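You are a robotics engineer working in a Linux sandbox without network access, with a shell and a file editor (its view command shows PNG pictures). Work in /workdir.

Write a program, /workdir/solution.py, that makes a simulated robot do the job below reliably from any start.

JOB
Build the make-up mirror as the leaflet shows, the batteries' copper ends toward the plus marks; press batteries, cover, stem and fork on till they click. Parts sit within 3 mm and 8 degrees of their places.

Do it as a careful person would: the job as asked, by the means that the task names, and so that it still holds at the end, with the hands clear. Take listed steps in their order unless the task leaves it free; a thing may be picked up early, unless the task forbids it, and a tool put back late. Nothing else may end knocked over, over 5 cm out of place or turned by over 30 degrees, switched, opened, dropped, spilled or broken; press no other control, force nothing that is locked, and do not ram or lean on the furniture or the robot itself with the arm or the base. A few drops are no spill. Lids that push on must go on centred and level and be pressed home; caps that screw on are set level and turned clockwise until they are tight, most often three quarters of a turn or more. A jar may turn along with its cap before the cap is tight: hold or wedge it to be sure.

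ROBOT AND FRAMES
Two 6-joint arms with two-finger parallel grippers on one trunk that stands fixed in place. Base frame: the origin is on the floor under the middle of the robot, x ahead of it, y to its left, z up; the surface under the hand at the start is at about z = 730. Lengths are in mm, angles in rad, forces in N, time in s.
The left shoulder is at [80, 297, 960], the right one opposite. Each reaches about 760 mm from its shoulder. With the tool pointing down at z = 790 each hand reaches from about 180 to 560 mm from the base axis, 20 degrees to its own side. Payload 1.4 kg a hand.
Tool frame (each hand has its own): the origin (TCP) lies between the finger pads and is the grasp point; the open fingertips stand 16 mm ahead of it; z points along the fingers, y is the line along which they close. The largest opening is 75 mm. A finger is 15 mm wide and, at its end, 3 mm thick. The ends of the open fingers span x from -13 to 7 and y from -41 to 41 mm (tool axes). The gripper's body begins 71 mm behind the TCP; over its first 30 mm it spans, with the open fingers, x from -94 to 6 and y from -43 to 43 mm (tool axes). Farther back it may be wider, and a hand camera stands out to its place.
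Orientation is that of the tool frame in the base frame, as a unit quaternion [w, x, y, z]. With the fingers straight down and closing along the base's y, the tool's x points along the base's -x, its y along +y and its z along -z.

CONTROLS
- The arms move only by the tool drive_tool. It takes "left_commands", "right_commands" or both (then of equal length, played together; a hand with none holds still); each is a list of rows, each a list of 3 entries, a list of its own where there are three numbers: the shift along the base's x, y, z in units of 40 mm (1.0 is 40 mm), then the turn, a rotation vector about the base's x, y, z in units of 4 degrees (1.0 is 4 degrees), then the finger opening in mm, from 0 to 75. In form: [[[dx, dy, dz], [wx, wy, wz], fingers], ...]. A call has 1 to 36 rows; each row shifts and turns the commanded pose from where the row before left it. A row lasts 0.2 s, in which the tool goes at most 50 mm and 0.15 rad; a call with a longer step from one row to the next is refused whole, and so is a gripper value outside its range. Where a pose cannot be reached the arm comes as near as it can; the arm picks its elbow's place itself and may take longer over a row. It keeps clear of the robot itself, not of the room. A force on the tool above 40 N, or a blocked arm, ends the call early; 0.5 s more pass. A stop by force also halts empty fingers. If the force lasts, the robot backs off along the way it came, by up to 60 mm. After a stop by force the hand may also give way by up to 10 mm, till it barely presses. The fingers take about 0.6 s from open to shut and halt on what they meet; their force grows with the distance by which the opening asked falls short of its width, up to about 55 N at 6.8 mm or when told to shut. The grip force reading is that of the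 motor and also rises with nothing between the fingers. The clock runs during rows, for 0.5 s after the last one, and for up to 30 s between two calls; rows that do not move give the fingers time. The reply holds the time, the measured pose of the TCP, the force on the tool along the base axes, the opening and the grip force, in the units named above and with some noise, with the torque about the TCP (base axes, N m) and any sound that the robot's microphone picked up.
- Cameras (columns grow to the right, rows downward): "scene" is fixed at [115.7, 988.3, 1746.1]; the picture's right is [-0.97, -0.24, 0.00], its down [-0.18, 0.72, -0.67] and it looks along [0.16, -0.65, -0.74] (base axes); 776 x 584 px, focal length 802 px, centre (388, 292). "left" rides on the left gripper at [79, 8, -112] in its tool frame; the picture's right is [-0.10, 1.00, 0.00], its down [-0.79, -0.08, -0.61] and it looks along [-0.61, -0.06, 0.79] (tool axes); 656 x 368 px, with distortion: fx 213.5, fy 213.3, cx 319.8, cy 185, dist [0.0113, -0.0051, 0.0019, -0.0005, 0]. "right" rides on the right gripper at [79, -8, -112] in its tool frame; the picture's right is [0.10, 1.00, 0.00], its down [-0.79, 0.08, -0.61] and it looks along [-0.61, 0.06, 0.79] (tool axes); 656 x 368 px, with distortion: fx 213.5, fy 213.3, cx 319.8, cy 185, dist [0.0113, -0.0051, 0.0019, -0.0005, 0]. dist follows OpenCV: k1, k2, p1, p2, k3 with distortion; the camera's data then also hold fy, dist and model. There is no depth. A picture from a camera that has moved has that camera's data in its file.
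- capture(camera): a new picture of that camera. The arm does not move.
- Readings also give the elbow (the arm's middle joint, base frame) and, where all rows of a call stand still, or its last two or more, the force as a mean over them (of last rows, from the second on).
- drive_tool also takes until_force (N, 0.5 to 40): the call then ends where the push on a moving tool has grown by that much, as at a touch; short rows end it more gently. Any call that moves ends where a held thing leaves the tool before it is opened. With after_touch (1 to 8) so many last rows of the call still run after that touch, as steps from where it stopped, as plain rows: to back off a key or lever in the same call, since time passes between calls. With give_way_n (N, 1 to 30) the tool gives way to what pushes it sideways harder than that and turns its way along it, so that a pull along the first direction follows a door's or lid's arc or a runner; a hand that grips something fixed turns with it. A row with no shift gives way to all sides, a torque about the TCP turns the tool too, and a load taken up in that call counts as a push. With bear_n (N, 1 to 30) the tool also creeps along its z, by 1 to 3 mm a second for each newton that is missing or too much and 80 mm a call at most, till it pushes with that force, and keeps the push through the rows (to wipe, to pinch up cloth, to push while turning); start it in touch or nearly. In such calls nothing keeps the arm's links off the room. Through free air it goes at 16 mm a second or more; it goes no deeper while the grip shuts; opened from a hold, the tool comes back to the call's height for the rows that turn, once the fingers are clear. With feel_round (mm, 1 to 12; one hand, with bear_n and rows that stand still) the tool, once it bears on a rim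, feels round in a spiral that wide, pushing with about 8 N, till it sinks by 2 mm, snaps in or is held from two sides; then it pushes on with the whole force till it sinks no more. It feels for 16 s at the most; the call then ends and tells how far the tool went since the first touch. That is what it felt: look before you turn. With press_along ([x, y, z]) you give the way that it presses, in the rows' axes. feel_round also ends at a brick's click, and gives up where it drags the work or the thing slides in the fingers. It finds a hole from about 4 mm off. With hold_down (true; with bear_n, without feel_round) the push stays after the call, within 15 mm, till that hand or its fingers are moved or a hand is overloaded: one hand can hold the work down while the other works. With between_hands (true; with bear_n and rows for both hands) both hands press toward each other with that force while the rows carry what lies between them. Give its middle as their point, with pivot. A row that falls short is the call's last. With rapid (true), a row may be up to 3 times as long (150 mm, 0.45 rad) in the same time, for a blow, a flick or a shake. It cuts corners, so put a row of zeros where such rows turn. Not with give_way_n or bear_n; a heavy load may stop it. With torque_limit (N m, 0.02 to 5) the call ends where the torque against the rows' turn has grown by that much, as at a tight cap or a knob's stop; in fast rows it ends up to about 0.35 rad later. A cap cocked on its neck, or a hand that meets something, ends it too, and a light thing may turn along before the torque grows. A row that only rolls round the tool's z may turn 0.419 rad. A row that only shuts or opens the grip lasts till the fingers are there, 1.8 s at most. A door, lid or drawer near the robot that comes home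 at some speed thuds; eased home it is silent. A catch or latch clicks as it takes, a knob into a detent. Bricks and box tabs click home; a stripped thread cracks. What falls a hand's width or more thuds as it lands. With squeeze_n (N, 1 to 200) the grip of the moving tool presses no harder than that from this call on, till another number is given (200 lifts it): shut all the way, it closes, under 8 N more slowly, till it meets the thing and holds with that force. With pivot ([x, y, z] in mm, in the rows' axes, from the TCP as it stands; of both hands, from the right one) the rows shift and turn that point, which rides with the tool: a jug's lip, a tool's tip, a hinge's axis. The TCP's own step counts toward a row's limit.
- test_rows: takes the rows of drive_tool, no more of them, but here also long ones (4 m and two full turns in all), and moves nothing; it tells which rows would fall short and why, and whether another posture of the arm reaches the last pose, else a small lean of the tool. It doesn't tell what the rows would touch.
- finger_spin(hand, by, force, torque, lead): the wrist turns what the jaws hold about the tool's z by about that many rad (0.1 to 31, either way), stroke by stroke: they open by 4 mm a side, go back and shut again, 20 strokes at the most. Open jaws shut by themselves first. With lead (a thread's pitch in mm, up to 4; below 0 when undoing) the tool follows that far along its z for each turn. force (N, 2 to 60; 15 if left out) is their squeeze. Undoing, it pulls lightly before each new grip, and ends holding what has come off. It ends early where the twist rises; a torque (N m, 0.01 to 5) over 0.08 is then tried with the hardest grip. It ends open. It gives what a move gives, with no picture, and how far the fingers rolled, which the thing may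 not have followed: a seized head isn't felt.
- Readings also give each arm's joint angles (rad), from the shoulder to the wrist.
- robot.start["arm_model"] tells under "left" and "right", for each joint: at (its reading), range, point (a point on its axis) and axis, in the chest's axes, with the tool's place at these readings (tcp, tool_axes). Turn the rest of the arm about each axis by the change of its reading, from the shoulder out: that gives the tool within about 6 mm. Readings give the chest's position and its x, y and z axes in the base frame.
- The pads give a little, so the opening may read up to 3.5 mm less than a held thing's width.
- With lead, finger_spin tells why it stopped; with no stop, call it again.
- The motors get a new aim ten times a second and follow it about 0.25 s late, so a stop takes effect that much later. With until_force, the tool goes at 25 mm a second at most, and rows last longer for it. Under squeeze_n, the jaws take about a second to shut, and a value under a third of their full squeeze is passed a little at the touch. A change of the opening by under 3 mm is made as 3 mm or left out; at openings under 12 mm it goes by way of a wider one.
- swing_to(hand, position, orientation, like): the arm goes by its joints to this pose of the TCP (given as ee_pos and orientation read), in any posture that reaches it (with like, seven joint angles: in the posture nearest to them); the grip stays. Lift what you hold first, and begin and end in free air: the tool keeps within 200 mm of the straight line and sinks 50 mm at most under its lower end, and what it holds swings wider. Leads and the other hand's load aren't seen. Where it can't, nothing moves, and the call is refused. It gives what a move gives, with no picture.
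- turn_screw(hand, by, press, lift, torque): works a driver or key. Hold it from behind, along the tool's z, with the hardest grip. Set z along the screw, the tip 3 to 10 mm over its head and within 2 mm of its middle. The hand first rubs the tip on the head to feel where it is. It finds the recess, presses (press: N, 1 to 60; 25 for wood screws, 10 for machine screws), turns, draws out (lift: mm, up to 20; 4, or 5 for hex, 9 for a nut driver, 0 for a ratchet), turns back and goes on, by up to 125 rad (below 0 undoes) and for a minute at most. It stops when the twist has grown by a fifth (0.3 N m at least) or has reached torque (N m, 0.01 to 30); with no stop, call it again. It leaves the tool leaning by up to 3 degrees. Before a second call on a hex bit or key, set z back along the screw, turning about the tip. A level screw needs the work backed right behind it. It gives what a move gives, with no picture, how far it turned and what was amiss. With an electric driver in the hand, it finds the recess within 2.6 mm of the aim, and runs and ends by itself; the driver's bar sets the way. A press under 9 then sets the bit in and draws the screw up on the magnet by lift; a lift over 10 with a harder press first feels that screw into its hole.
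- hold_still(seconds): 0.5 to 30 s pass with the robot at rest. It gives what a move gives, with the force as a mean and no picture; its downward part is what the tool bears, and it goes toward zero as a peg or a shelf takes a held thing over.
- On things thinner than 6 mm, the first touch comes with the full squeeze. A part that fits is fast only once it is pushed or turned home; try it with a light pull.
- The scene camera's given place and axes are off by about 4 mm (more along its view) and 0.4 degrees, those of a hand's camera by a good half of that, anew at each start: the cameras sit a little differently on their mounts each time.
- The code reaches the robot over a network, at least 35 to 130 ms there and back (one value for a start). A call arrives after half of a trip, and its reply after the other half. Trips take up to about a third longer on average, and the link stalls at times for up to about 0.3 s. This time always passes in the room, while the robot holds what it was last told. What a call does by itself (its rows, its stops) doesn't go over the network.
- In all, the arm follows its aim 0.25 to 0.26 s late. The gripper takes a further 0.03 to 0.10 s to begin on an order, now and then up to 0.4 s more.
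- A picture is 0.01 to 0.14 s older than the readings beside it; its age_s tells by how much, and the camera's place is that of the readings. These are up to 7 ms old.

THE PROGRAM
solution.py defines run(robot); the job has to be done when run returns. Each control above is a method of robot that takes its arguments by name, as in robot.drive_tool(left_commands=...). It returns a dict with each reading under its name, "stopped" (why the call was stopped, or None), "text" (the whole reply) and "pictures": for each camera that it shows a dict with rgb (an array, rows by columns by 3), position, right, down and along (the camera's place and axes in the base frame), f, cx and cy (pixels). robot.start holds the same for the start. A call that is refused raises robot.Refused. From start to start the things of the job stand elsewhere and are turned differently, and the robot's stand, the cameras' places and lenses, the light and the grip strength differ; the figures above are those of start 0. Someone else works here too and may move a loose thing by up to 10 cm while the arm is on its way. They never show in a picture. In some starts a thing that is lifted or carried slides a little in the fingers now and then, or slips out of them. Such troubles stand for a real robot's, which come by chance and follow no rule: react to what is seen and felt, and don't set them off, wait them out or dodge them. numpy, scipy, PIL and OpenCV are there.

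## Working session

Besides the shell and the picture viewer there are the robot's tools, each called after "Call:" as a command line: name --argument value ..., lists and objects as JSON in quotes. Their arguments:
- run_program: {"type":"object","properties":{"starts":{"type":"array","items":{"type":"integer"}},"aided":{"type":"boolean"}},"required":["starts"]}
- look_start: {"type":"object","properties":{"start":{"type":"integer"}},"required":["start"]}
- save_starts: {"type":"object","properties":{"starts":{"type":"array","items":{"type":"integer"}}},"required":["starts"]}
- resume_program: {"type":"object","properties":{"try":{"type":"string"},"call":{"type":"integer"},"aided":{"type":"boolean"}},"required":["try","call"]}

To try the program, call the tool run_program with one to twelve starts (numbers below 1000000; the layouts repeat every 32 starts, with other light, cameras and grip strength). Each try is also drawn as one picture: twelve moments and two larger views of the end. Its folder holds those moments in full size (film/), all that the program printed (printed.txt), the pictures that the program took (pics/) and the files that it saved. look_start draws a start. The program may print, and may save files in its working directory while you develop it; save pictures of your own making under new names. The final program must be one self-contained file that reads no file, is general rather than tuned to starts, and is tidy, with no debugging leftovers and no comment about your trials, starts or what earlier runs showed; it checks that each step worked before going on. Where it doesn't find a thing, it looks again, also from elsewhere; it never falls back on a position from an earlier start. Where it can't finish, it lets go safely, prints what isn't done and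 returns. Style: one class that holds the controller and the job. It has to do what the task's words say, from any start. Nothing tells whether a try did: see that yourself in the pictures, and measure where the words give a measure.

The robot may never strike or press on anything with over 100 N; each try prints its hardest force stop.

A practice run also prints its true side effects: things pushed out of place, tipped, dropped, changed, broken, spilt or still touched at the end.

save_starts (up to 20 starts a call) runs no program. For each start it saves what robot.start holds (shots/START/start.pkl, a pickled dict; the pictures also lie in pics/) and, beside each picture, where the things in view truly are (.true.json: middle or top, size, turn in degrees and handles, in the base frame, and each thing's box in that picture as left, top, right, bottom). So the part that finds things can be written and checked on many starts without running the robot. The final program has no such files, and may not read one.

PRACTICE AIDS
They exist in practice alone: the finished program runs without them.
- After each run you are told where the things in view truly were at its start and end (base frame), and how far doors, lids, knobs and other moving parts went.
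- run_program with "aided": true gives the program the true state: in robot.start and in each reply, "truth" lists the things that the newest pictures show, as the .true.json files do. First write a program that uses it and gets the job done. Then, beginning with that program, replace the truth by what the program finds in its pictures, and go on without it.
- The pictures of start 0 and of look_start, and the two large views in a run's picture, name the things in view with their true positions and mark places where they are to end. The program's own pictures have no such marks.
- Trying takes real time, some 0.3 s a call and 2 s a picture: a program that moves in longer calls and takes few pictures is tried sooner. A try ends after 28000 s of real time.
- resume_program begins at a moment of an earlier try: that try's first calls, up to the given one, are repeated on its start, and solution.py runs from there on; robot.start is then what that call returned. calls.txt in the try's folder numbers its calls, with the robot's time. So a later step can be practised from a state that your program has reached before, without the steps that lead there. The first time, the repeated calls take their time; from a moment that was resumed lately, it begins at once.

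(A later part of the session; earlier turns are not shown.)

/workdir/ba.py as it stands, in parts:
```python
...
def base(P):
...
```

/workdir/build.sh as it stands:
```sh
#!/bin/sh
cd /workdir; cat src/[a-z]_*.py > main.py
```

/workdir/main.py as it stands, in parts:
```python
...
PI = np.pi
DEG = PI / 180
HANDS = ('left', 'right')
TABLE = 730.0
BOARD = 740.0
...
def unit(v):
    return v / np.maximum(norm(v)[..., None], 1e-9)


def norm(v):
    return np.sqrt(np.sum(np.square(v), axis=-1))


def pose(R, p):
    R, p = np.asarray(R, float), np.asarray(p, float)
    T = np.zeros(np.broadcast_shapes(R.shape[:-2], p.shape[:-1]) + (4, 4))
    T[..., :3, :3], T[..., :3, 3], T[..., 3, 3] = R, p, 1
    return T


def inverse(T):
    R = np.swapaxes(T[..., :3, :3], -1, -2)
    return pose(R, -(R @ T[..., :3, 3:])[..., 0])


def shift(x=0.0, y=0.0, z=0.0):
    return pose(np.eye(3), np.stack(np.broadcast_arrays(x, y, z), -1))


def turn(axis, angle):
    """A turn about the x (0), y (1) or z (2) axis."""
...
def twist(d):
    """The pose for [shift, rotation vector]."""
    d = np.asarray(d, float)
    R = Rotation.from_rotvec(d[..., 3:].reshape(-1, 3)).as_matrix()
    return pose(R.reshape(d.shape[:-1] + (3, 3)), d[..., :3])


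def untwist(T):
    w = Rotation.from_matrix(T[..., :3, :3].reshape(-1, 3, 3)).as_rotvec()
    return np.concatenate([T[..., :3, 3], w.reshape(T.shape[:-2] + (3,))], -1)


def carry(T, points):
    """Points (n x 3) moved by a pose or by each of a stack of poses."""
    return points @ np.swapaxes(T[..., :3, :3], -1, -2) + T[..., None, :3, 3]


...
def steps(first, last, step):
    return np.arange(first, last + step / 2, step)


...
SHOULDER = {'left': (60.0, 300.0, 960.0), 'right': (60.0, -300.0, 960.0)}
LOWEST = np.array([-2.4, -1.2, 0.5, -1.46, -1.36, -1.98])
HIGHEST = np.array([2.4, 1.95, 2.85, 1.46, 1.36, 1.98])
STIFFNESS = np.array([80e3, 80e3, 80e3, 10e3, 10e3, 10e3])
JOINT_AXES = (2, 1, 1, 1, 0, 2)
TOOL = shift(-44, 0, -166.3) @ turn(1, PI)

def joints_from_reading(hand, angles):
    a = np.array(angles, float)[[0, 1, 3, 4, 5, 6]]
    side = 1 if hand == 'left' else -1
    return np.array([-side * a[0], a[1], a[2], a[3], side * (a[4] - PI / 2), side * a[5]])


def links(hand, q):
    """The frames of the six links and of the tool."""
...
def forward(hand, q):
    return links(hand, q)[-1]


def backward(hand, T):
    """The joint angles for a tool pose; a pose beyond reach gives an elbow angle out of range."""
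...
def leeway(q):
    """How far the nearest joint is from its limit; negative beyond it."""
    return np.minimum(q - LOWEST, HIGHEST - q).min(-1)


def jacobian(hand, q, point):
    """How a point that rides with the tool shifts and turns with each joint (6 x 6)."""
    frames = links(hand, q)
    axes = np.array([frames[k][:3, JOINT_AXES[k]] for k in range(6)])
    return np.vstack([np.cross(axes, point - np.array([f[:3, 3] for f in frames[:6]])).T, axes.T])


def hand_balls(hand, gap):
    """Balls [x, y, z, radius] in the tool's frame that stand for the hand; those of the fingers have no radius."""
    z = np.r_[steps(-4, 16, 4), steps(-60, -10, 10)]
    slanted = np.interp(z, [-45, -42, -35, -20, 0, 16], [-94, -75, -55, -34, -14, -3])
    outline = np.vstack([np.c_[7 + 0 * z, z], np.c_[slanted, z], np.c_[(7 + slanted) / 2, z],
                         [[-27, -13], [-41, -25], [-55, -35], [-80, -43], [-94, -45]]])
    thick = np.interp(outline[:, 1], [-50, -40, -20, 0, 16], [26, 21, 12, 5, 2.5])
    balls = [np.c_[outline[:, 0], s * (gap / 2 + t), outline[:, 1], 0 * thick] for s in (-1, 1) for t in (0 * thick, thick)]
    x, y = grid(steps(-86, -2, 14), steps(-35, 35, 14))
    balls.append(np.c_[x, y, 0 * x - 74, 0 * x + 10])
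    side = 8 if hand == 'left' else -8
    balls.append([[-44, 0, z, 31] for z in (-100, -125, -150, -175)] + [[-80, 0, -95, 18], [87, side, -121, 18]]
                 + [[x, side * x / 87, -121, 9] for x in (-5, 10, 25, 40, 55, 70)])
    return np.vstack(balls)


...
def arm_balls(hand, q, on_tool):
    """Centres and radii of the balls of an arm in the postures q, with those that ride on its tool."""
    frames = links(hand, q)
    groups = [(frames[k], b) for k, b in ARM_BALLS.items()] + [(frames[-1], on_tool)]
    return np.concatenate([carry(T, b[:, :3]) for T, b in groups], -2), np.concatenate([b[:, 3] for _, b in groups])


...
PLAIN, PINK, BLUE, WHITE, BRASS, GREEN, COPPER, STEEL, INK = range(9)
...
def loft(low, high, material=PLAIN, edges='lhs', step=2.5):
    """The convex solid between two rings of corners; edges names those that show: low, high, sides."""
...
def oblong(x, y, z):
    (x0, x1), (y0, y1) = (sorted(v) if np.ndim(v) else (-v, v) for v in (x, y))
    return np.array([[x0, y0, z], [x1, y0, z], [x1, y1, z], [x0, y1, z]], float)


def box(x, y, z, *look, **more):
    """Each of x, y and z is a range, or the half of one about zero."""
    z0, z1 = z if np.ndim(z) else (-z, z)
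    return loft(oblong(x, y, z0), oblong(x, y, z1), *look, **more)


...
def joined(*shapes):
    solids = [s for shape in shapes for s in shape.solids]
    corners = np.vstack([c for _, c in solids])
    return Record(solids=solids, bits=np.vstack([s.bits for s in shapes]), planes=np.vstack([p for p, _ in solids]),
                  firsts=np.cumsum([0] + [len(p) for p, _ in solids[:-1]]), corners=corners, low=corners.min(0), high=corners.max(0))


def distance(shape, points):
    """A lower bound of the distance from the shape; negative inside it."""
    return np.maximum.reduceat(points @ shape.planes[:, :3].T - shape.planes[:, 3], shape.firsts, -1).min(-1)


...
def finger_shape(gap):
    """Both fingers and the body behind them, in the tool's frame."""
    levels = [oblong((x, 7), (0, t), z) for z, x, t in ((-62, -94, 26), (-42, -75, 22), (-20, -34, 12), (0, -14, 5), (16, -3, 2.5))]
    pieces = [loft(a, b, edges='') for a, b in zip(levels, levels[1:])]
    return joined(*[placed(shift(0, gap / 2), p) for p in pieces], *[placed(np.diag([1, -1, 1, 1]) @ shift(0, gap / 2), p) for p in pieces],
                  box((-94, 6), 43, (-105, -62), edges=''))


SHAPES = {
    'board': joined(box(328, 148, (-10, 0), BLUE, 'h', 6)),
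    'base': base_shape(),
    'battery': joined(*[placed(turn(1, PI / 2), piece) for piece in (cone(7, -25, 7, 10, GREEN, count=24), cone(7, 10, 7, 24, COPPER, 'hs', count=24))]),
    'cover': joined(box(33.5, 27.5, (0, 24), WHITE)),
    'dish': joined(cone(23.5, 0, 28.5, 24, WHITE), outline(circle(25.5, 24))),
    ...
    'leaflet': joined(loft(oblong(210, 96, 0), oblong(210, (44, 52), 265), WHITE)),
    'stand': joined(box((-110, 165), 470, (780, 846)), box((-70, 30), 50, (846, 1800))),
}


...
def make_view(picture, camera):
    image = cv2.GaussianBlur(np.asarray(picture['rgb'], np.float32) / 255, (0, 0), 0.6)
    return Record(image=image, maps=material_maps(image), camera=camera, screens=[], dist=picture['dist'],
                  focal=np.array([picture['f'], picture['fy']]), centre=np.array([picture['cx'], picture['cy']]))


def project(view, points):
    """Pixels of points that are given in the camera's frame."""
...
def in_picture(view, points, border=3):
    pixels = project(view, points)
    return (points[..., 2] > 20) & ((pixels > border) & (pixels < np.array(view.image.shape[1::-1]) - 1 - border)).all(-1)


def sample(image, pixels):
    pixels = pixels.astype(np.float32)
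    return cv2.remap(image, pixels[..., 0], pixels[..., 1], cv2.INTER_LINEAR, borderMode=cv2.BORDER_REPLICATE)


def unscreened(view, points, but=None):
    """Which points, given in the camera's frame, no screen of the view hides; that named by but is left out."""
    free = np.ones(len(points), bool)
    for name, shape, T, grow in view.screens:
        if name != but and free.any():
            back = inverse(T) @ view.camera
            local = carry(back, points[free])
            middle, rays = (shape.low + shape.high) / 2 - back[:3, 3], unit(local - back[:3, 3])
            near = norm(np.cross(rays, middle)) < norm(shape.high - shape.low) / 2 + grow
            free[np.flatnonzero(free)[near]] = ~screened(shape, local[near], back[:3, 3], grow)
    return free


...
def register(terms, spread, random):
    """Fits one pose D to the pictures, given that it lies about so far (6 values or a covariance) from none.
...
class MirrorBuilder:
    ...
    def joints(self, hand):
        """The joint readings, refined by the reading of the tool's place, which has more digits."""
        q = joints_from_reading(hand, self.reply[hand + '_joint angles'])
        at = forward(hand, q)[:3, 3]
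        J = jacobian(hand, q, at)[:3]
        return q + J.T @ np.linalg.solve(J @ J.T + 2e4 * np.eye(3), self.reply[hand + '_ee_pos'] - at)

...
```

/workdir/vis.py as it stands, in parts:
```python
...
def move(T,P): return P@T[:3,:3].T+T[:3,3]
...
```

```bash
cd /workdir; python3 - <<'E'
s=open('src/a_geo.py').read()
s=s.replace('''def hand_balls(''','''def droop(hand, q):
    """How far each link hangs beyond its motor's angle under the arm's own weight."""
    frames = links(hand, q)
    weights = [(k, carry(frames[k], np.array([at]))[0], np.array([0, 0, -load])) for k, at, load in WEIGHTS]
    return SAG * np.array([sum(np.cross(at - frames[j][:3, 3], force) @ frames[j][:3, JOINT_AXES[j]] for k, at, force in weights if k >= j)
                           for j in range(6)])


def hand_balls(''')
s=s.replace('''JOINT_AXES =''','''FRICTION = np.array([0.36, 1.3, 0.8, 0.7, 0.78, 0.58]) * DEG
BALANCE = np.array([-0.06, -0.05, -0.35, 0.18, 0.07, 0.04]) * DEG
GIVE = np.array([0.5, 0.06, 0.02, 0.015, 0.065, 0.04])
SAG = np.array([0, 0.03, 0.01, 0.29, 0.42, 0]) * DEG / 1000
WEIGHTS = ((1, (0, 0, 132), 14.4), (2, (120, 0, 55), 9.6), (3, (20, 0, -60), 4.6), (4, (0, 0, -30), 3.9), (6, (-40, 0, -85), 7.8))
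JOINT_AXES =''')
open('src/a_geo.py','w').write(s)
s=open('src/c_vision.py').read()
s=s.replace("camera=camera, screens=[],","camera=camera, screens=[], balls=np.zeros((0, 4)),")
s=s.replace('''    free = np.ones(len(points), bool)
    for name''','''    centres = carry(inverse(view.camera), view.balls[:, :3])
    along = np.clip(unit(points) @ centres.T, 0, norm(points)[:, None])
    free = (norm(along[..., None] * unit(points)[:, None] - centres) > view.balls[:, 3]).all(1)
    for name''')
open('src/c_vision.py','w').write(s)
E
cat > src/d_motion.py <<'E'

# What is learnt about the robot and the room as the job goes on, as one vector with its covariance: for each arm the
# error of its foot, of its joints' zeros and of its camera's mount, and a stray error of the joints that fades as they
# move; then the place and turn of the board and of the base.
FOOT, ZERO, MOUNT, STRAY = ({h: slice(24 * i + 6 * k, 24 * i + 6 * k + 6) for i, h in enumerate(HANDS)} for k in range(4))
FLAT = {'board': slice(48, 51), 'base': slice(51, 54)}
STRAY_SPREAD = np.array([0.07, 0.07, 0.08, 0.13, 0.13, 0.13]) * DEG
ARM_GUESS = np.r_[0, 0, 0, 0, -0.9 * DEG, np.zeros(19)]
ARM_SPREAD = np.r_[7, 5, 3, 0.3 * DEG, 0.3 * DEG, 0.1 * DEG, np.array([0.4, 0.6, 0.5, 2.2, 1.5, 2.2]) * DEG, [1.7] * 3, [0.2 * DEG] * 3, STRAY_SPREAD]


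class Failure(Exception):
    """A step did not work out."""


class MirrorBuilder:
    """The controller and the job."""

    def __init__(self, robot):
        self.robot = robot
        self.reply = robot.start
        self.random = np.random.default_rng(0)
        self.state = np.r_[ARM_GUESS, ARM_GUESS, np.zeros(6)]
        self.doubt = np.diag(np.r_[ARM_SPREAD, ARM_SPREAD, np.zeros(6)] ** 2)
        self.commanded = {h: self.read_pose(h) for h in HANDS}
        self.order = {h: backward(h, self.commanded[h]) for h in HANDS}
        self.bias = {h: BALANCE.copy() for h in HANDS}
        self.heading = {h: np.zeros(6) for h in HANDS}
        self.last_seen_at = {h: self.motors(h) for h in HANDS}
        self.opening = {h: 75.0 for h in HANDS}
        self.held = {h: None for h in HANDS}
        self.things = {'stand': Record(kind='stand', pose=np.eye(4))}
        self.lens, self.mount = {}, {}
        for h in HANDS:
            picture = robot.capture(camera=h)['pictures'][h]
            axes = Rotation.from_matrix(np.array([picture[k] for k in ('right', 'down', 'along')]).T)
            self.mount[h] = inverse(self.commanded[h]) @ pose(axes.as_matrix(), picture['position'])
            self.lens[h] = make_view(picture, np.eye(4))

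    # ------------------------------------------------------------ where the arms are

    def read_pose(self, hand):
        w, x, y, z = self.reply[hand + '_orientation']
        return pose(Rotation.from_quat([x, y, z, w]).as_matrix(), self.reply[hand + '_ee_pos'])

    def motors(self, hand):
        """The joint readings, refined by the reading of the tool's place, which has more digits."""
        q = joints_from_reading(hand, self.reply[hand + '_joint angles'])
        at = forward(hand, q)[:3, 3]
        J = jacobian(hand, q, at)[:3]
        return q + J.T @ np.linalg.solve(J @ J.T + 2e4 * np.eye(3), self.reply[hand + '_ee_pos'] - at)

    def gap(self, hand):
        return self.reply[hand + '_finger_gap']

    def bent(self, hand):
        """The motors' angles with what the links bend beyond them."""
        q = self.motors(hand)
        lag = self.order[hand] - q
        lag[0] = np.clip(lag[0], -0.6 * DEG, 0.6 * DEG)
        return q + droop(hand, q) - GIVE * lag

    def posture(self, hand):
        """The true angles of the joints."""
        return self.bent(hand) + self.state[ZERO[hand]] + self.state[STRAY[hand]]

    def foot(self, hand, state=None):
        at = shift(*SHOULDER[hand])
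        return at @ twist((self.state if state is None else state)[..., FOOT[hand]]) @ inverse(at)

    def tool(self, hand, q=None):
        """The true pose of the tool, now or in the postures q."""
        return self.foot(hand) @ forward(hand, self.posture(hand) if q is None else q)

    def solve(self, hand, T):
        return backward(hand, inverse(self.foot(hand)) @ T)

    def camera(self, hand, bent, state):
        q = bent + state[..., ZERO[hand]] + state[..., STRAY[hand]]
        return self.foot(hand, state) @ forward(hand, q) @ self.eye(hand, state)

    def eye(self, hand, state=None):
        """The camera's pose in the tool's frame."""
        return self.mount[hand] @ twist((self.state if state is None else state)[..., MOUNT[hand]])

    # ------------------------------------------------------------ keeping clear

    def load(self, hand, opening=None):
        """The balls that ride on the tool: the hand's own, and points on what it holds."""
        held = self.held[hand]
        if held is None:
            return hand_balls(hand, self.opening[hand] if opening is None else opening)
        return np.vstack([hand_balls(hand, held.width), surface_balls(held.kind, held.pose)])

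    def balls(self, hand, q, on_tool):
        centres, radii = arm_balls(hand, q, on_tool)
        return carry(self.foot(hand), centres), radii

    def clearance(self, hand, q, on_tool=None, things=None, alone=False, cap=35.0):
        """For each posture, how far the arm is from the table, the things and (unless alone) the other arm."""
        centres, radii = self.balls(hand, q, self.load(hand) if on_tool is None else on_tool)
        least = np.minimum((centres[..., 2] - radii).min(-1) - TABLE, cap)
        for thing in (self.things if things is None else things).values():
            shape = SHAPES[thing.kind]
            corners = carry(thing.pose, shape.corners)
            near = ((centres > corners.min(0) - cap - radii[:, None]) & (centres < corners.max(0) + cap + radii[:, None])).all(-1)
            i, j = np.nonzero(near)
            for k in range(0, len(i), 20000):
                a, b = i[k:k + 20000], j[k:k + 20000]
                np.minimum.at(least, a, distance(shape, carry(inverse(thing.pose), centres[a, b])) - radii[b])
        if not alone:
            other = other_hand(hand)
            theirs, their_radii = self.balls(other, self.posture(other), self.load(other))
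            mine = (radii > 12) | (np.arange(len(radii)) % 7 == 0)
            for k in np.flatnonzero((their_radii > 12) | (np.arange(len(theirs)) % 7 == 0)):
                least = np.minimum(least, (norm(centres[:, mine] - theirs[k]) - radii[mine]).min(-1) - their_radii[k] - 25)
        return least

    def between(self, hand, a, b, step=35.0):
        """Postures from a (left out) to b, such that the tool goes at most about so far from one to the next."""
        T = forward(hand, a + np.linspace(0, 1, 13)[:, None] * (b - a))
        d = untwist(inverse(T[:-1]) @ T[1:])
        count = int(np.ceil(max(norm(d[:, :3]).max(), norm(d[:, 3:]).max() * 320, 0.01) * 12 / step))
        return a + np.linspace(0, 1, count + 1)[1:, None] * (b - a)

    def route(self, hand, goal, margin=28.0):
        """Postures by way of which the arm gets to the goal with room to spare, or None."""
        start = self.posture(hand)
        ends = np.array([start, goal])
        room, tips = self.clearance(hand, ends), self.tool(hand, ends)[:, :3, 3]

        def free(a, b):
            path = self.between(hand, a, b, 20)
            away = norm(self.tool(hand, path)[:, None, :3, 3] - tips)
            return (self.clearance(hand, path) >= np.minimum(margin, (room - 2 + 0.2 * away).min(1))).all()

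        if free(start, goal):
            return [goal]
        blend = self.random.choice([0, 0, 0.3, 0.5, 0.7, 1, 1], (400, 1))
        raised = self.random.uniform(0, 1, (400, 1))
        vias = start + blend * (goal - start) + self.random.normal(size=(400, 6)) * 0.35 * raised
        vias[:, 1:3] += raised * (np.array([0.0, 1.5]) - vias[:, 1:3])
        vias = vias[leeway(vias) > 0]
        vias = vias[self.clearance(hand, vias) >= margin]
        firsts, lasts = ([v for v in vias[np.argsort(norm(vias - end) + 0.5 * norm(vias - far))[:40]] if free(end, v)][:12]
                         for end, far in ((start, goal), (goal, start)))
        ways = [[a, goal] for a in firsts] + [[b, goal] for b in lasts] + [[a, b, goal] for a in firsts for b in lasts]
        for way in sorted(ways, key=lambda w: norm(np.diff([start] + w, axis=0)).sum() + 0.1 * len(w)):
            if all(free(a, b) for a, b in zip([start] + way, way)):
                return way
        return None

    # ------------------------------------------------------------ moving

    def send(self, hand, orders, opening=None, rest=1, **options):
        """Sends these angles to the motors, one set a row; tells whether all rows ran."""
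        if opening is not None:
            self.opening[hand] = float(np.clip(opening, 0, 75))
        rows = []
        for goal in list(orders) + [None] * rest:
            goal = self.order[hand] if goal is None else np.clip(goal, LOWEST - SLACK, HIGHEST + SLACK)
            for q in self.between(hand, self.order[hand], goal, 45):
                T, last = forward(hand, q), self.commanded[hand]
                turned = Rotation.from_matrix(T[:3, :3] @ last[:3, :3].T).as_rotvec()
                rows.append([((T[:3, 3] - last[:3, 3]) / 40).tolist(), (turned / (4 * DEG)).tolist(), self.opening[hand]])
                self.order[hand], self.commanded[hand] = q, T
        for k in range(0, len(rows), 36):
            self.reply = self.robot.drive_tool(**{hand + '_commands': rows[k:k + 36]}, **options)
            self.note(hand)
            if self.reply['stopped']:
                self.commanded[hand] = self.read_pose(hand)
                self.order[hand] = backward(hand, self.commanded[hand])
                return False
        return True

    def orders(self, hand, path):
        """What the motors have to be told so that the joints, against their friction, follow the path."""
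        orders, last = [], self.posture(hand)
        for q in path:
            moves = np.abs(q - last) > 0.12 * DEG
            self.heading[hand] = np.where(moves, np.sign(q - last), self.heading[hand])
            last = np.where(moves, q, last)
            orders.append(self.motor_angles(hand, q) + self.bias[hand] + FRICTION * (1 + GIVE) * self.heading[hand])
        return orders

    def motor_angles(self, hand, q):
        return q - self.state[ZERO[hand]] - self.state[STRAY[hand]] - droop(hand, q)

    def follow(self, hand, path, opening=None, learn=0.7, **options):
        """Follows the postures of a path through free air, and learns from how far each joint fell short."""
        moved = np.abs(path[-1] - self.posture(hand)) > 0.12 * DEG
        if not self.send(hand, self.orders(hand, path), opening, **options):
            raise Failure('the %s arm was stopped: %s' % (hand, self.reply['stopped']))
        self.bias[hand] += learn * moved * np.clip(path[-1] - self.posture(hand), -4 * DEG, 4 * DEG)

    def travel(self, hand, goal, opening=None):
        way = self.route(hand, goal)
        if way is None and self.park(other_hand(hand)):
            way = self.route(hand, goal)
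        if way is None:
            raise Failure('no free way for the %s arm' % hand)
        legs = [self.between(hand, a, b) for a, b in zip([self.posture(hand)] + way, way)]
        last = self.between(hand, legs[-1][-2] if len(legs[-1]) > 1 else ([self.posture(hand)] + way)[-2], goal, 12)
        self.follow(hand, np.vstack([np.vstack(legs)[:-1], last]), opening)

    def park(self, hand):
        """Takes an arm out of the other's way; tells whether it had to move."""
        goal = np.array([0.75 if hand == 'left' else -0.75, -0.2, 1.75, 1.2, 0, 0])
        if np.abs(self.posture(hand) - goal).max() < 0.1 or self.route(hand, goal) is None:
            return False
        self.travel(hand, goal)
        return True

    def note(self, hand):
        pass
E
cat > src/e_look.py <<'E'

    # ------------------------------------------------------------ looking

    def flat_pose(self, name, state):
        x, y, yaw = np.moveaxis(state[..., FLAT[name]], -1, 0)
        return shift(x, y, BOARD) @ turn(2, yaw)

    def set_flat(self, name, T, spread):
        """Starts afresh on where the board or the base is."""
        at = FLAT[name]
        self.state[at] = T[0, 3], T[1, 3], np.arctan2(T[1, 0], T[0, 0])
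        self.doubt[at, :] = self.doubt[:, at] = 0
        self.doubt[at, at] = np.diag(np.square([spread, spread, spread / 150]))
        self.things[name] = Record(kind=name, pose=self.flat_pose(name, self.state))

    def snap(self, hand):
        """A view from where the hand is now."""
        view = make_view(self.robot.capture(camera=hand)['pictures'][hand], None)
        view.hand, view.bent = hand, self.bent(hand)
        view.gaps, view.held = {h: self.gap(h) for h in HANDS}, dict(self.held)
        view.other = self.posture(other_hand(hand))
        self.aim(view)
        return view

    def aim(self, view):
        """Works out where the view was taken from and what stood in its way."""
        hand, other = view.hand, other_hand(view.hand)
        view.camera = self.camera(hand, view.bent, self.state)
        view.tools = {hand: view.camera @ inverse(self.eye(hand)), other: self.tool(other, view.other)}
        view.screens = [(h, finger_shape(view.gaps[h]), view.tools[h], 2.5) for h in HANDS]
        view.screens += [(held.name, SHAPES[held.kind], view.tools[h] @ held.pose, 1.5) for h, held in view.held.items() if held]
        view.screens += [(name, SHAPES[t.kind], t.pose, -0.5) for name, t in self.things.items() if t.kind in SCREENING]
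        centres, radii = self.balls(other, view.other, hand_balls(other, 0))
        view.balls = np.c_[centres, radii][radii > 8]

    def learn(self, view, name):
        """Fits the board or the base in a view, and corrects all that is known by it; tells whether it showed."""
        states = self.state + np.vstack([np.zeros(len(self.state)), 1e-4 * np.eye(len(self.state))])
        M = inverse(self.camera(view.hand, view.bent, states)) @ self.flat_pose(name, states)
        H = untwist(inverse(M[0]) @ M[1:]).T / 1e-4
        cover = H @ self.doubt @ H.T + np.diag(np.square([0.1, 0.1, 0.2, 5e-4, 5e-4, 5e-4]))
        fit = register([(view, name, SHAPES[name], M[0], np.eye(4))], cover, self.random)
        view.scores[name] = fit.score, fit.support
        if fit.score < 0.3 or fit.support < 25:
            return False
        gain = self.doubt @ H.T @ np.linalg.inv(cover)
        self.state += gain @ untwist(fit.pose)
        self.doubt -= gain @ (cover - np.linalg.inv(np.linalg.inv(cover) + 0.5 * fit.information)) @ gain.T
        for flat in FLAT:
            if flat in self.things:
                self.things[flat].pose = self.flat_pose(flat, self.state)
        self.aim(view)
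        return True

    def absorb(self, view):
        """Learns from the board and the base in a view that was taken after the arm had moved on."""
        hand, at = view.hand, STRAY[view.hand]
        kept = 0.9 * np.exp(-norm(view.bent - self.last_seen_at[hand]) / 0.6)
        self.last_seen_at[hand] = view.bent
        self.state[at] *= kept
        self.doubt[at, :] *= kept
        self.doubt[:, at] *= kept
        self.doubt[at, at] += (1 - kept ** 2) * np.diag(STRAY_SPREAD ** 2)
        self.aim(view)
        view.scores = {}
        view.showed = {name: self.learn(view, name) for name in FLAT if name in self.things}

    def look(self, hand):
        view = self.snap(hand)
        self.absorb(view)
        return view

    def viewpoints(self, hand, target, near, far, lowest=40 * DEG, count=6000):
        """Random postures in which the camera has the target in the part of its picture that the fingers leave free."""
        draw = self.random.uniform
        toward = turn(2, draw(0, 2 * PI, count)) @ turn(1, PI / 2 + np.arcsin(draw(np.sin(lowest), 1, count))) @ turn(2, draw(0, 2 * PI, count))
        cameras = shift(*target) @ toward @ shift(z=-draw(near, far, count)) @ turn(0, -draw(0.15, 0.45, count)) @ turn(1, draw(-0.4, 0.4, count))
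        q = self.solve(hand, cameras @ inverse(self.eye(hand)))
        ok = leeway(q) > 0.05
        return q[ok], cameras[ok]

    def first_free(self, hand, q, cost, margin=30.0):
        """The cheapest of the postures that has room around it, or None."""
        order = np.argsort(cost)
        for k in range(0, min(len(order), 600), 60):
            chunk = order[k:k + 60]
            free = chunk[self.clearance(hand, q[chunk]) >= margin]
            if len(free):
                return q[free[0]]
        return None

    # ------------------------------------------------------------ the survey

    def survey(self):
        """Finds the board, learns the errors of both arms from views of it, and returns those views."""
        self.things['unknown'] = Record(kind='unknown', pose=np.eye(4))
        views = []
        for hand, side in zip(HANDS, (1, -1)):
            self.park(other_hand(hand))
            self.travel(hand, np.array([-0.55 * side, 0.3, 1.2, 1.05, 0.25 * side, -0.5 * side]), opening=0)
            views.append(self.snap(hand))
        board = find_board(views)
        self.set_flat('board', board, 25)
        for view in views:
            self.absorb(view)
        self.set_flat('base', self.things['board'].pose @ shift(0, 20), 1)
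        for hand, side in zip(HANDS[::-1], (1, -1)):
            self.park(other_hand(hand))
            taken = [v.bent for v in views if v.hand == hand]
            for along in (0, 110, 220, 290, 220, 110, 0):
                target = carry(self.things['board'].pose, np.array([[along * side, 0, 0]]))[0]
                q, _ = self.viewpoints(hand, target, 280, 380, 48 * DEG)
                novelty = norm((q[:, None] - np.array(taken)) * (1, 1, 1, 1, 1, 0.6)).min(1)
                goal = self.first_free(hand, q, -np.minimum(novelty, 1.2) + 0.15 * norm(q - taken[-1]))
                if goal is not None:
                    self.travel(hand, goal)
                    views.append(self.look(hand))
                    taken.append(goal)
        return views
E
cat >> src/c_vision.py <<'E'

# ---------------------------------------------------------------- finding things

def plan(views, maps, frame, xs, ys, z):
    """Each view's maps as they lie on the level z of a frame; where a view is blocked they are not a number."""
    points = np.stack(np.broadcast_arrays(xs[None], ys[:, None], z), -1)
    layers = []
    for view in views:
        local = carry(inverse(view.camera) @ frame, points)
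        pixels = project(view, local)
        free = in_picture(view, local) & (sample(open_sight(view), pixels) > 0.5)
        layers.append(np.where(free[..., None], np.stack([sample(m, pixels) for m in maps(view)], -1), np.nan))
    return np.array(layers)


def open_sight(view):
    """1 where the picture is not covered by the hand that carries the camera, else 0."""
    mask = np.ones(view.image.shape[:2], np.float32)
    for _, corners in finger_shape(view.gaps[view.hand]).solids:
        pixels = np.clip(project(view, carry(inverse(view.camera) @ view.tools[view.hand], corners)), -2000, 2000)
        cv2.fillConvexPoly(mask, cv2.convexHull(pixels.astype(np.int32)), 0)
    return cv2.erode(mask, np.ones((9, 9)))


def stamp(polygons, angle, pitch, size):
    """A picture of polygons that are turned by the angle about its middle."""
    picture = np.zeros((2 * size + 1, 2 * size + 1), np.uint8)
    for corners in polygons:
        turned = corners[:, :2] @ turn(2, angle)[:2, :2].T / pitch + size
        cv2.fillConvexPoly(picture, cv2.convexHull(np.rint(turned * 16).astype(np.int32)), 255, cv2.LINE_AA, 4)
    return picture.astype(np.float32) / 255


def find_board(views):
    xs, ys = steps(0, 900, 8), steps(-700, 700, 8)
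    blue = np.nan_to_num(plan(views, lambda v: [v.maps[BLUE] - 0.3], np.eye(4), xs, ys, BOARD)).sum(0)[..., 0].astype(np.float32)
    angles = steps(-130, -50, 2) * DEG
    scores = np.array([cv2.filter2D(blue, -1, stamp([SHAPES['board'].corners], a, 8, 48), borderType=cv2.BORDER_CONSTANT) for a in angles])
    k, row, column = np.unravel_index(scores.argmax(), scores.shape)
    return shift(xs[column], ys[row], BOARD) @ turn(2, angles[k])

E
python3 - <<'E'
s=open('/workdir/src/a_geo.py').read()
s=s.replace("STIFFNESS =","SLACK = np.array([0.1, 0.1, 0.1, 0.06, 0.15, 0.07])\nSTIFFNESS =")
s=s.replace("def joints_from_reading(","def other_hand(hand):\n    return HANDS[hand == 'left']\n\n\ndef joints_from_reading(")
s=s.replace("LOWEST = np.array([-2.4, -1.2, 0.5, -1.46, -1.36, -1.98])","LOWEST = np.array([-2.4, -1.2, 0.52, -1.44, -1.33, -1.96])").replace("HIGHEST = np.array([2.4, 1.95, 2.85, 1.46, 1.36, 1.98])","HIGHEST = np.array([2.4, 1.9, 2.85, 1.44, 1.33, 1.96])").replace("0.1, 0.06, 0.15, 0.07]","0.1, 0.08, 0.15, 0.09]")
open('/workdir/src/a_geo.py','w').write(s)
s=open('/workdir/src/b_shapes.py').read()
s=s.replace("""    'stand': joined(box((-110, 165), 470, (780, 846)), box((-70, 30), 50, (846, 1800))),
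}
""","""    'stand': joined(box((-110, 165), 470, (780, 846), edges=''), box((-70, 30), 50, (846, 1800), edges='')),
    'unknown': joined(box((150, 1200), 900, (700, 860), edges=''), loft(oblong((520, 1200), 900, 730), oblong((670, 1200), 900, 1000), edges='')),
}
SCREENING = ('base', 'battery', 'cover', 'dish', 'stem', 'fork', 'mirror', 'rack', 'stand')


def surface_balls(kind, T):
    \"\"\"Points spread over the edges of a part that has the pose T, as balls with no radius.\"\"\"
    points = SHAPES[kind].bits[:, :3]
    points = points[np.unique(np.floor(points / 9), axis=0, return_index=True)[1]]
    return np.c_[carry(T, points), np.zeros(len(points))]
""")
open('/workdir/src/b_shapes.py','w').write(s)
E
./build.sh
cat > dev.py <<'E'
"""development wrapper: records pictures and replies"""
from main import *
import pickle,time,copy,traceback
np.set_printoptions(suppress=True,precision=2,linewidth=170)
class Rec:
    def __init__(s,r): s.r=r;s.start=r.start;s.Refused=r.Refused;s.calls=[]
    def capture(s,**k):
        x=s.r.capture(**k);s.calls.append(('capture',k,x));return x
    def drive_tool(s,**k):
        x=s.r.drive_tool(**k);s.calls.append(('drive_tool',k,x));return x
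    def __getattr__(s,n): return getattr(s.r,n)
KNOWN=('time_s','left_','right_','chest','left joints','right joints')
class Dev(MirrorBuilder):
    def __init__(s,robot):
        s.log=[];super().__init__(Rec(robot))
    def note(s,h):
        extra=[l for l in s.reply['text'].split('\n') if not l.startswith(KNOWN)]
        if extra or s.reply['stopped']: print('   TEXT',len(s.robot.calls),extra,s.reply['stopped'])
    def snap(s,h):
        v=super().snap(h);s.log.append(v);v.picture=s.robot.calls[-1][2]['pictures'][h];v.truth=s.robot.calls[-1][2].get('truth');v.call=len(s.robot.calls);return v
    def dump(s):
        views=[{k:x for k,x in vars(v).items() if k not in('image','maps','screens')} for v in s.log]
        pickle.dump(dict(views=views,state=s.state,doubt=s.doubt,mount=s.mount,things=s.things,start={k:v for k,v in s.robot.start.items() if k!='pictures'}),open('data.pkl','wb'))
E
cat > solution.py <<'E'
import sys; sys.path.insert(0,'/workdir')
from dev import *
def run(robot):
    s=Dev(robot);t=time.process_time()
    try:
        views=s.survey()
        print(np.array([[v.scores.get(n,(0,0))[0] for v in views] for n in FLAT]))
        print(s.state[48:]*[1,1,1/DEG,1,1,1/DEG],time.process_time()-t)
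    except Exception: traceback.print_exc(file=sys.stdout)
    s.dump()
E
python3 -c "
from main import *
np.set_printoptions(suppress=True,precision=2)
print(forward('left',np.array([-0.55, 0.3, 1.2, 1.05, 0.25, -0.5])))
print(forward('left',np.array([.75,-0.2, 1.75, 1.2, 0, 0])))"
```

```text
[[  -0.43    0.68    0.59  462.46]
 [   0.81    0.58   -0.07  125.48]
 [  -0.39    0.45   -0.8  1077.02]
 [   0.      0.      0.      1.  ]]
[[  -0.68   -0.68    0.28  251.92]
 [  -0.63    0.73    0.26  478.79]
 [  -0.38    0.     -0.92 1044.92]
 [   0.      0.      0.      1.  ]]
```

```bash
cd /workdir; sed -i 's/np.array(\[-0.55 \* side, 0.3, 1.2, 1.05, 0.25 \* side, -0.5 \* side\])/self.solve(hand, shift(310, 120 * side, 960) @ turn(1, PI))/' src/e_look.py; ./build.sh; python3 -c "
from main import *
print(backward('left',shift(310,120,960)@turn(1,PI)))"
```

```text
[-0.54937448  0.27955476  1.58476446  1.27727343 -0.          0.54937448]
```

Call:
run_program --starts '[0,20]' --aided true

```text
start 0: the program ran to its end; ended at 76 s after 37 calls; force stops 0; side effects: none; picture: runs/013_start0/film.png
truly, at the start (base frame, mm): earring dish middle [373.0, -172.0, 752.0], turned 54.0 degrees; round mirror middle [502.0, -108.0, 799.0], turned -86.0 degrees; battery middle [230.0, 201.0, 737.0], turned -80.0 degrees; battery middle [381.0, 280.0, 747.0], turned 146.0 degrees; battery cover middle [557.0, 287.0, 749.0], turned 114.0 degrees; mirror stem middle [275.0, -112.0, 750.0], turned 122.0 degrees; mirror fork middle [483.0, 424.0, 749.0], turned 74.0 degrees; mirror base middle [422.0, 112.0, 758.0], turned -86.0 degrees; blue work board middle [402.0, 111.0, 766.0], turned -86.0 degrees
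truly, at the end (base frame, mm): earring dish middle [373.0, -172.0, 752.0], turned 54.0 degrees; round mirror middle [502.0, -108.0, 799.0], turned -86.0 degrees; battery middle [230.0, 201.0, 737.0], turned -80.0 degrees; battery middle [381.0, 280.0, 747.0], turned 146.0 degrees; battery cover middle [557.0, 287.0, 749.0], turned 114.0 degrees; mirror stem middle [275.0, -112.0, 750.0], turned 122.0 degrees; mirror fork middle [483.0, 424.0, 749.0], turned 74.0 degrees; mirror base middle [422.0, 112.0, 758.0], turned -86.0 degrees; blue work board middle [402.0, 111.0, 766.0], turned -86.0 degrees; make-up mirror leaflet middle [757.0, 118.0, 863.0], turned -90.0 degrees
[[0.62 0.66 0.6  0.52 0.58 0.52 0.67 0.54 0.55 0.63 0.71 0.67 0.71 0.58 0.58 0.69]
 [0.   0.   0.51 0.5  0.43 0.4  0.61 0.46 0.56 0.52 0.49 0.64 0.36 0.48 0.45 0.56]]
[400.51 107.43 -86.81 421.56 108.46 -86.92] 4.806749128

start 20: the program ran to its end; ended at 73 s after 37 calls; force stops 0; side effects: none; picture: runs/013_start20/film.png
truly, at the start (base frame, mm): earring dish middle [418.0, -321.0, 749.0], turned 60.0 degrees; round mirror middle [656.0, -228.0, 799.0], turned -86.0 degrees; battery middle [371.0, 247.0, 742.0], turned 32.0 degrees; battery middle [704.0, 161.0, 744.0], turned -166.0 degrees; battery cover middle [389.0, 69.0, 750.0], turned 164.0 degrees; mirror stem middle [687.0, -48.0, 754.0], turned 32.0 degrees; mirror fork middle [534.0, 236.0, 751.0], turned -51.0 degrees; mirror base middle [576.0, -8.0, 758.0], turned -86.0 degrees; blue work board middle [556.0, -9.0, 766.0], turned -86.0 degrees
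truly, at the end (base frame, mm): earring dish middle [418.0, -321.0, 749.0], turned 60.0 degrees; round mirror middle [656.0, -228.0, 799.0], turned -86.0 degrees; battery middle [371.0, 247.0, 742.0], turned 32.0 degrees; battery middle [704.0, 161.0, 744.0], turned -166.0 degrees; battery cover middle [389.0, 69.0, 750.0], turned 164.0 degrees; mirror stem middle [687.0, -48.0, 754.0], turned 32.0 degrees; mirror fork middle [534.0, 236.0, 751.0], turned -51.0 degrees; mirror base middle [576.0, -8.0, 758.0], turned -86.0 degrees; blue work board middle [556.0, -9.0, 766.0], turned -86.0 degrees; make-up mirror leaflet middle [915.0, 114.0, 863.0], turned -90.0 degrees
[[0.52 0.66 0.53 0.53 0.45 0.47 0.54 0.46 0.64 0.52 0.46 0.46 0.54 0.53 0.38 0.58]
 [0.   0.   0.5  0.53 0.79 0.   0.   0.45 0.53 0.44 0.48 0.21 0.   0.44 0.44 0.44]]
[550.58  -8.2  -85.64 571.41  -6.37 -85.61] 6.03530191
```

```bash
cd /workdir; cat > solution.py <<'E'
import sys; sys.path.insert(0,'/workdir')
from dev import *
def run(robot):
    s=Dev(robot)
    try: views=s.survey()
    except Exception: traceback.print_exc(file=sys.stdout)
    s.dump()
E
df -h /workdir | tail -1
```

```text
/dev/vda        252G  2.3G   79G   3% /
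```

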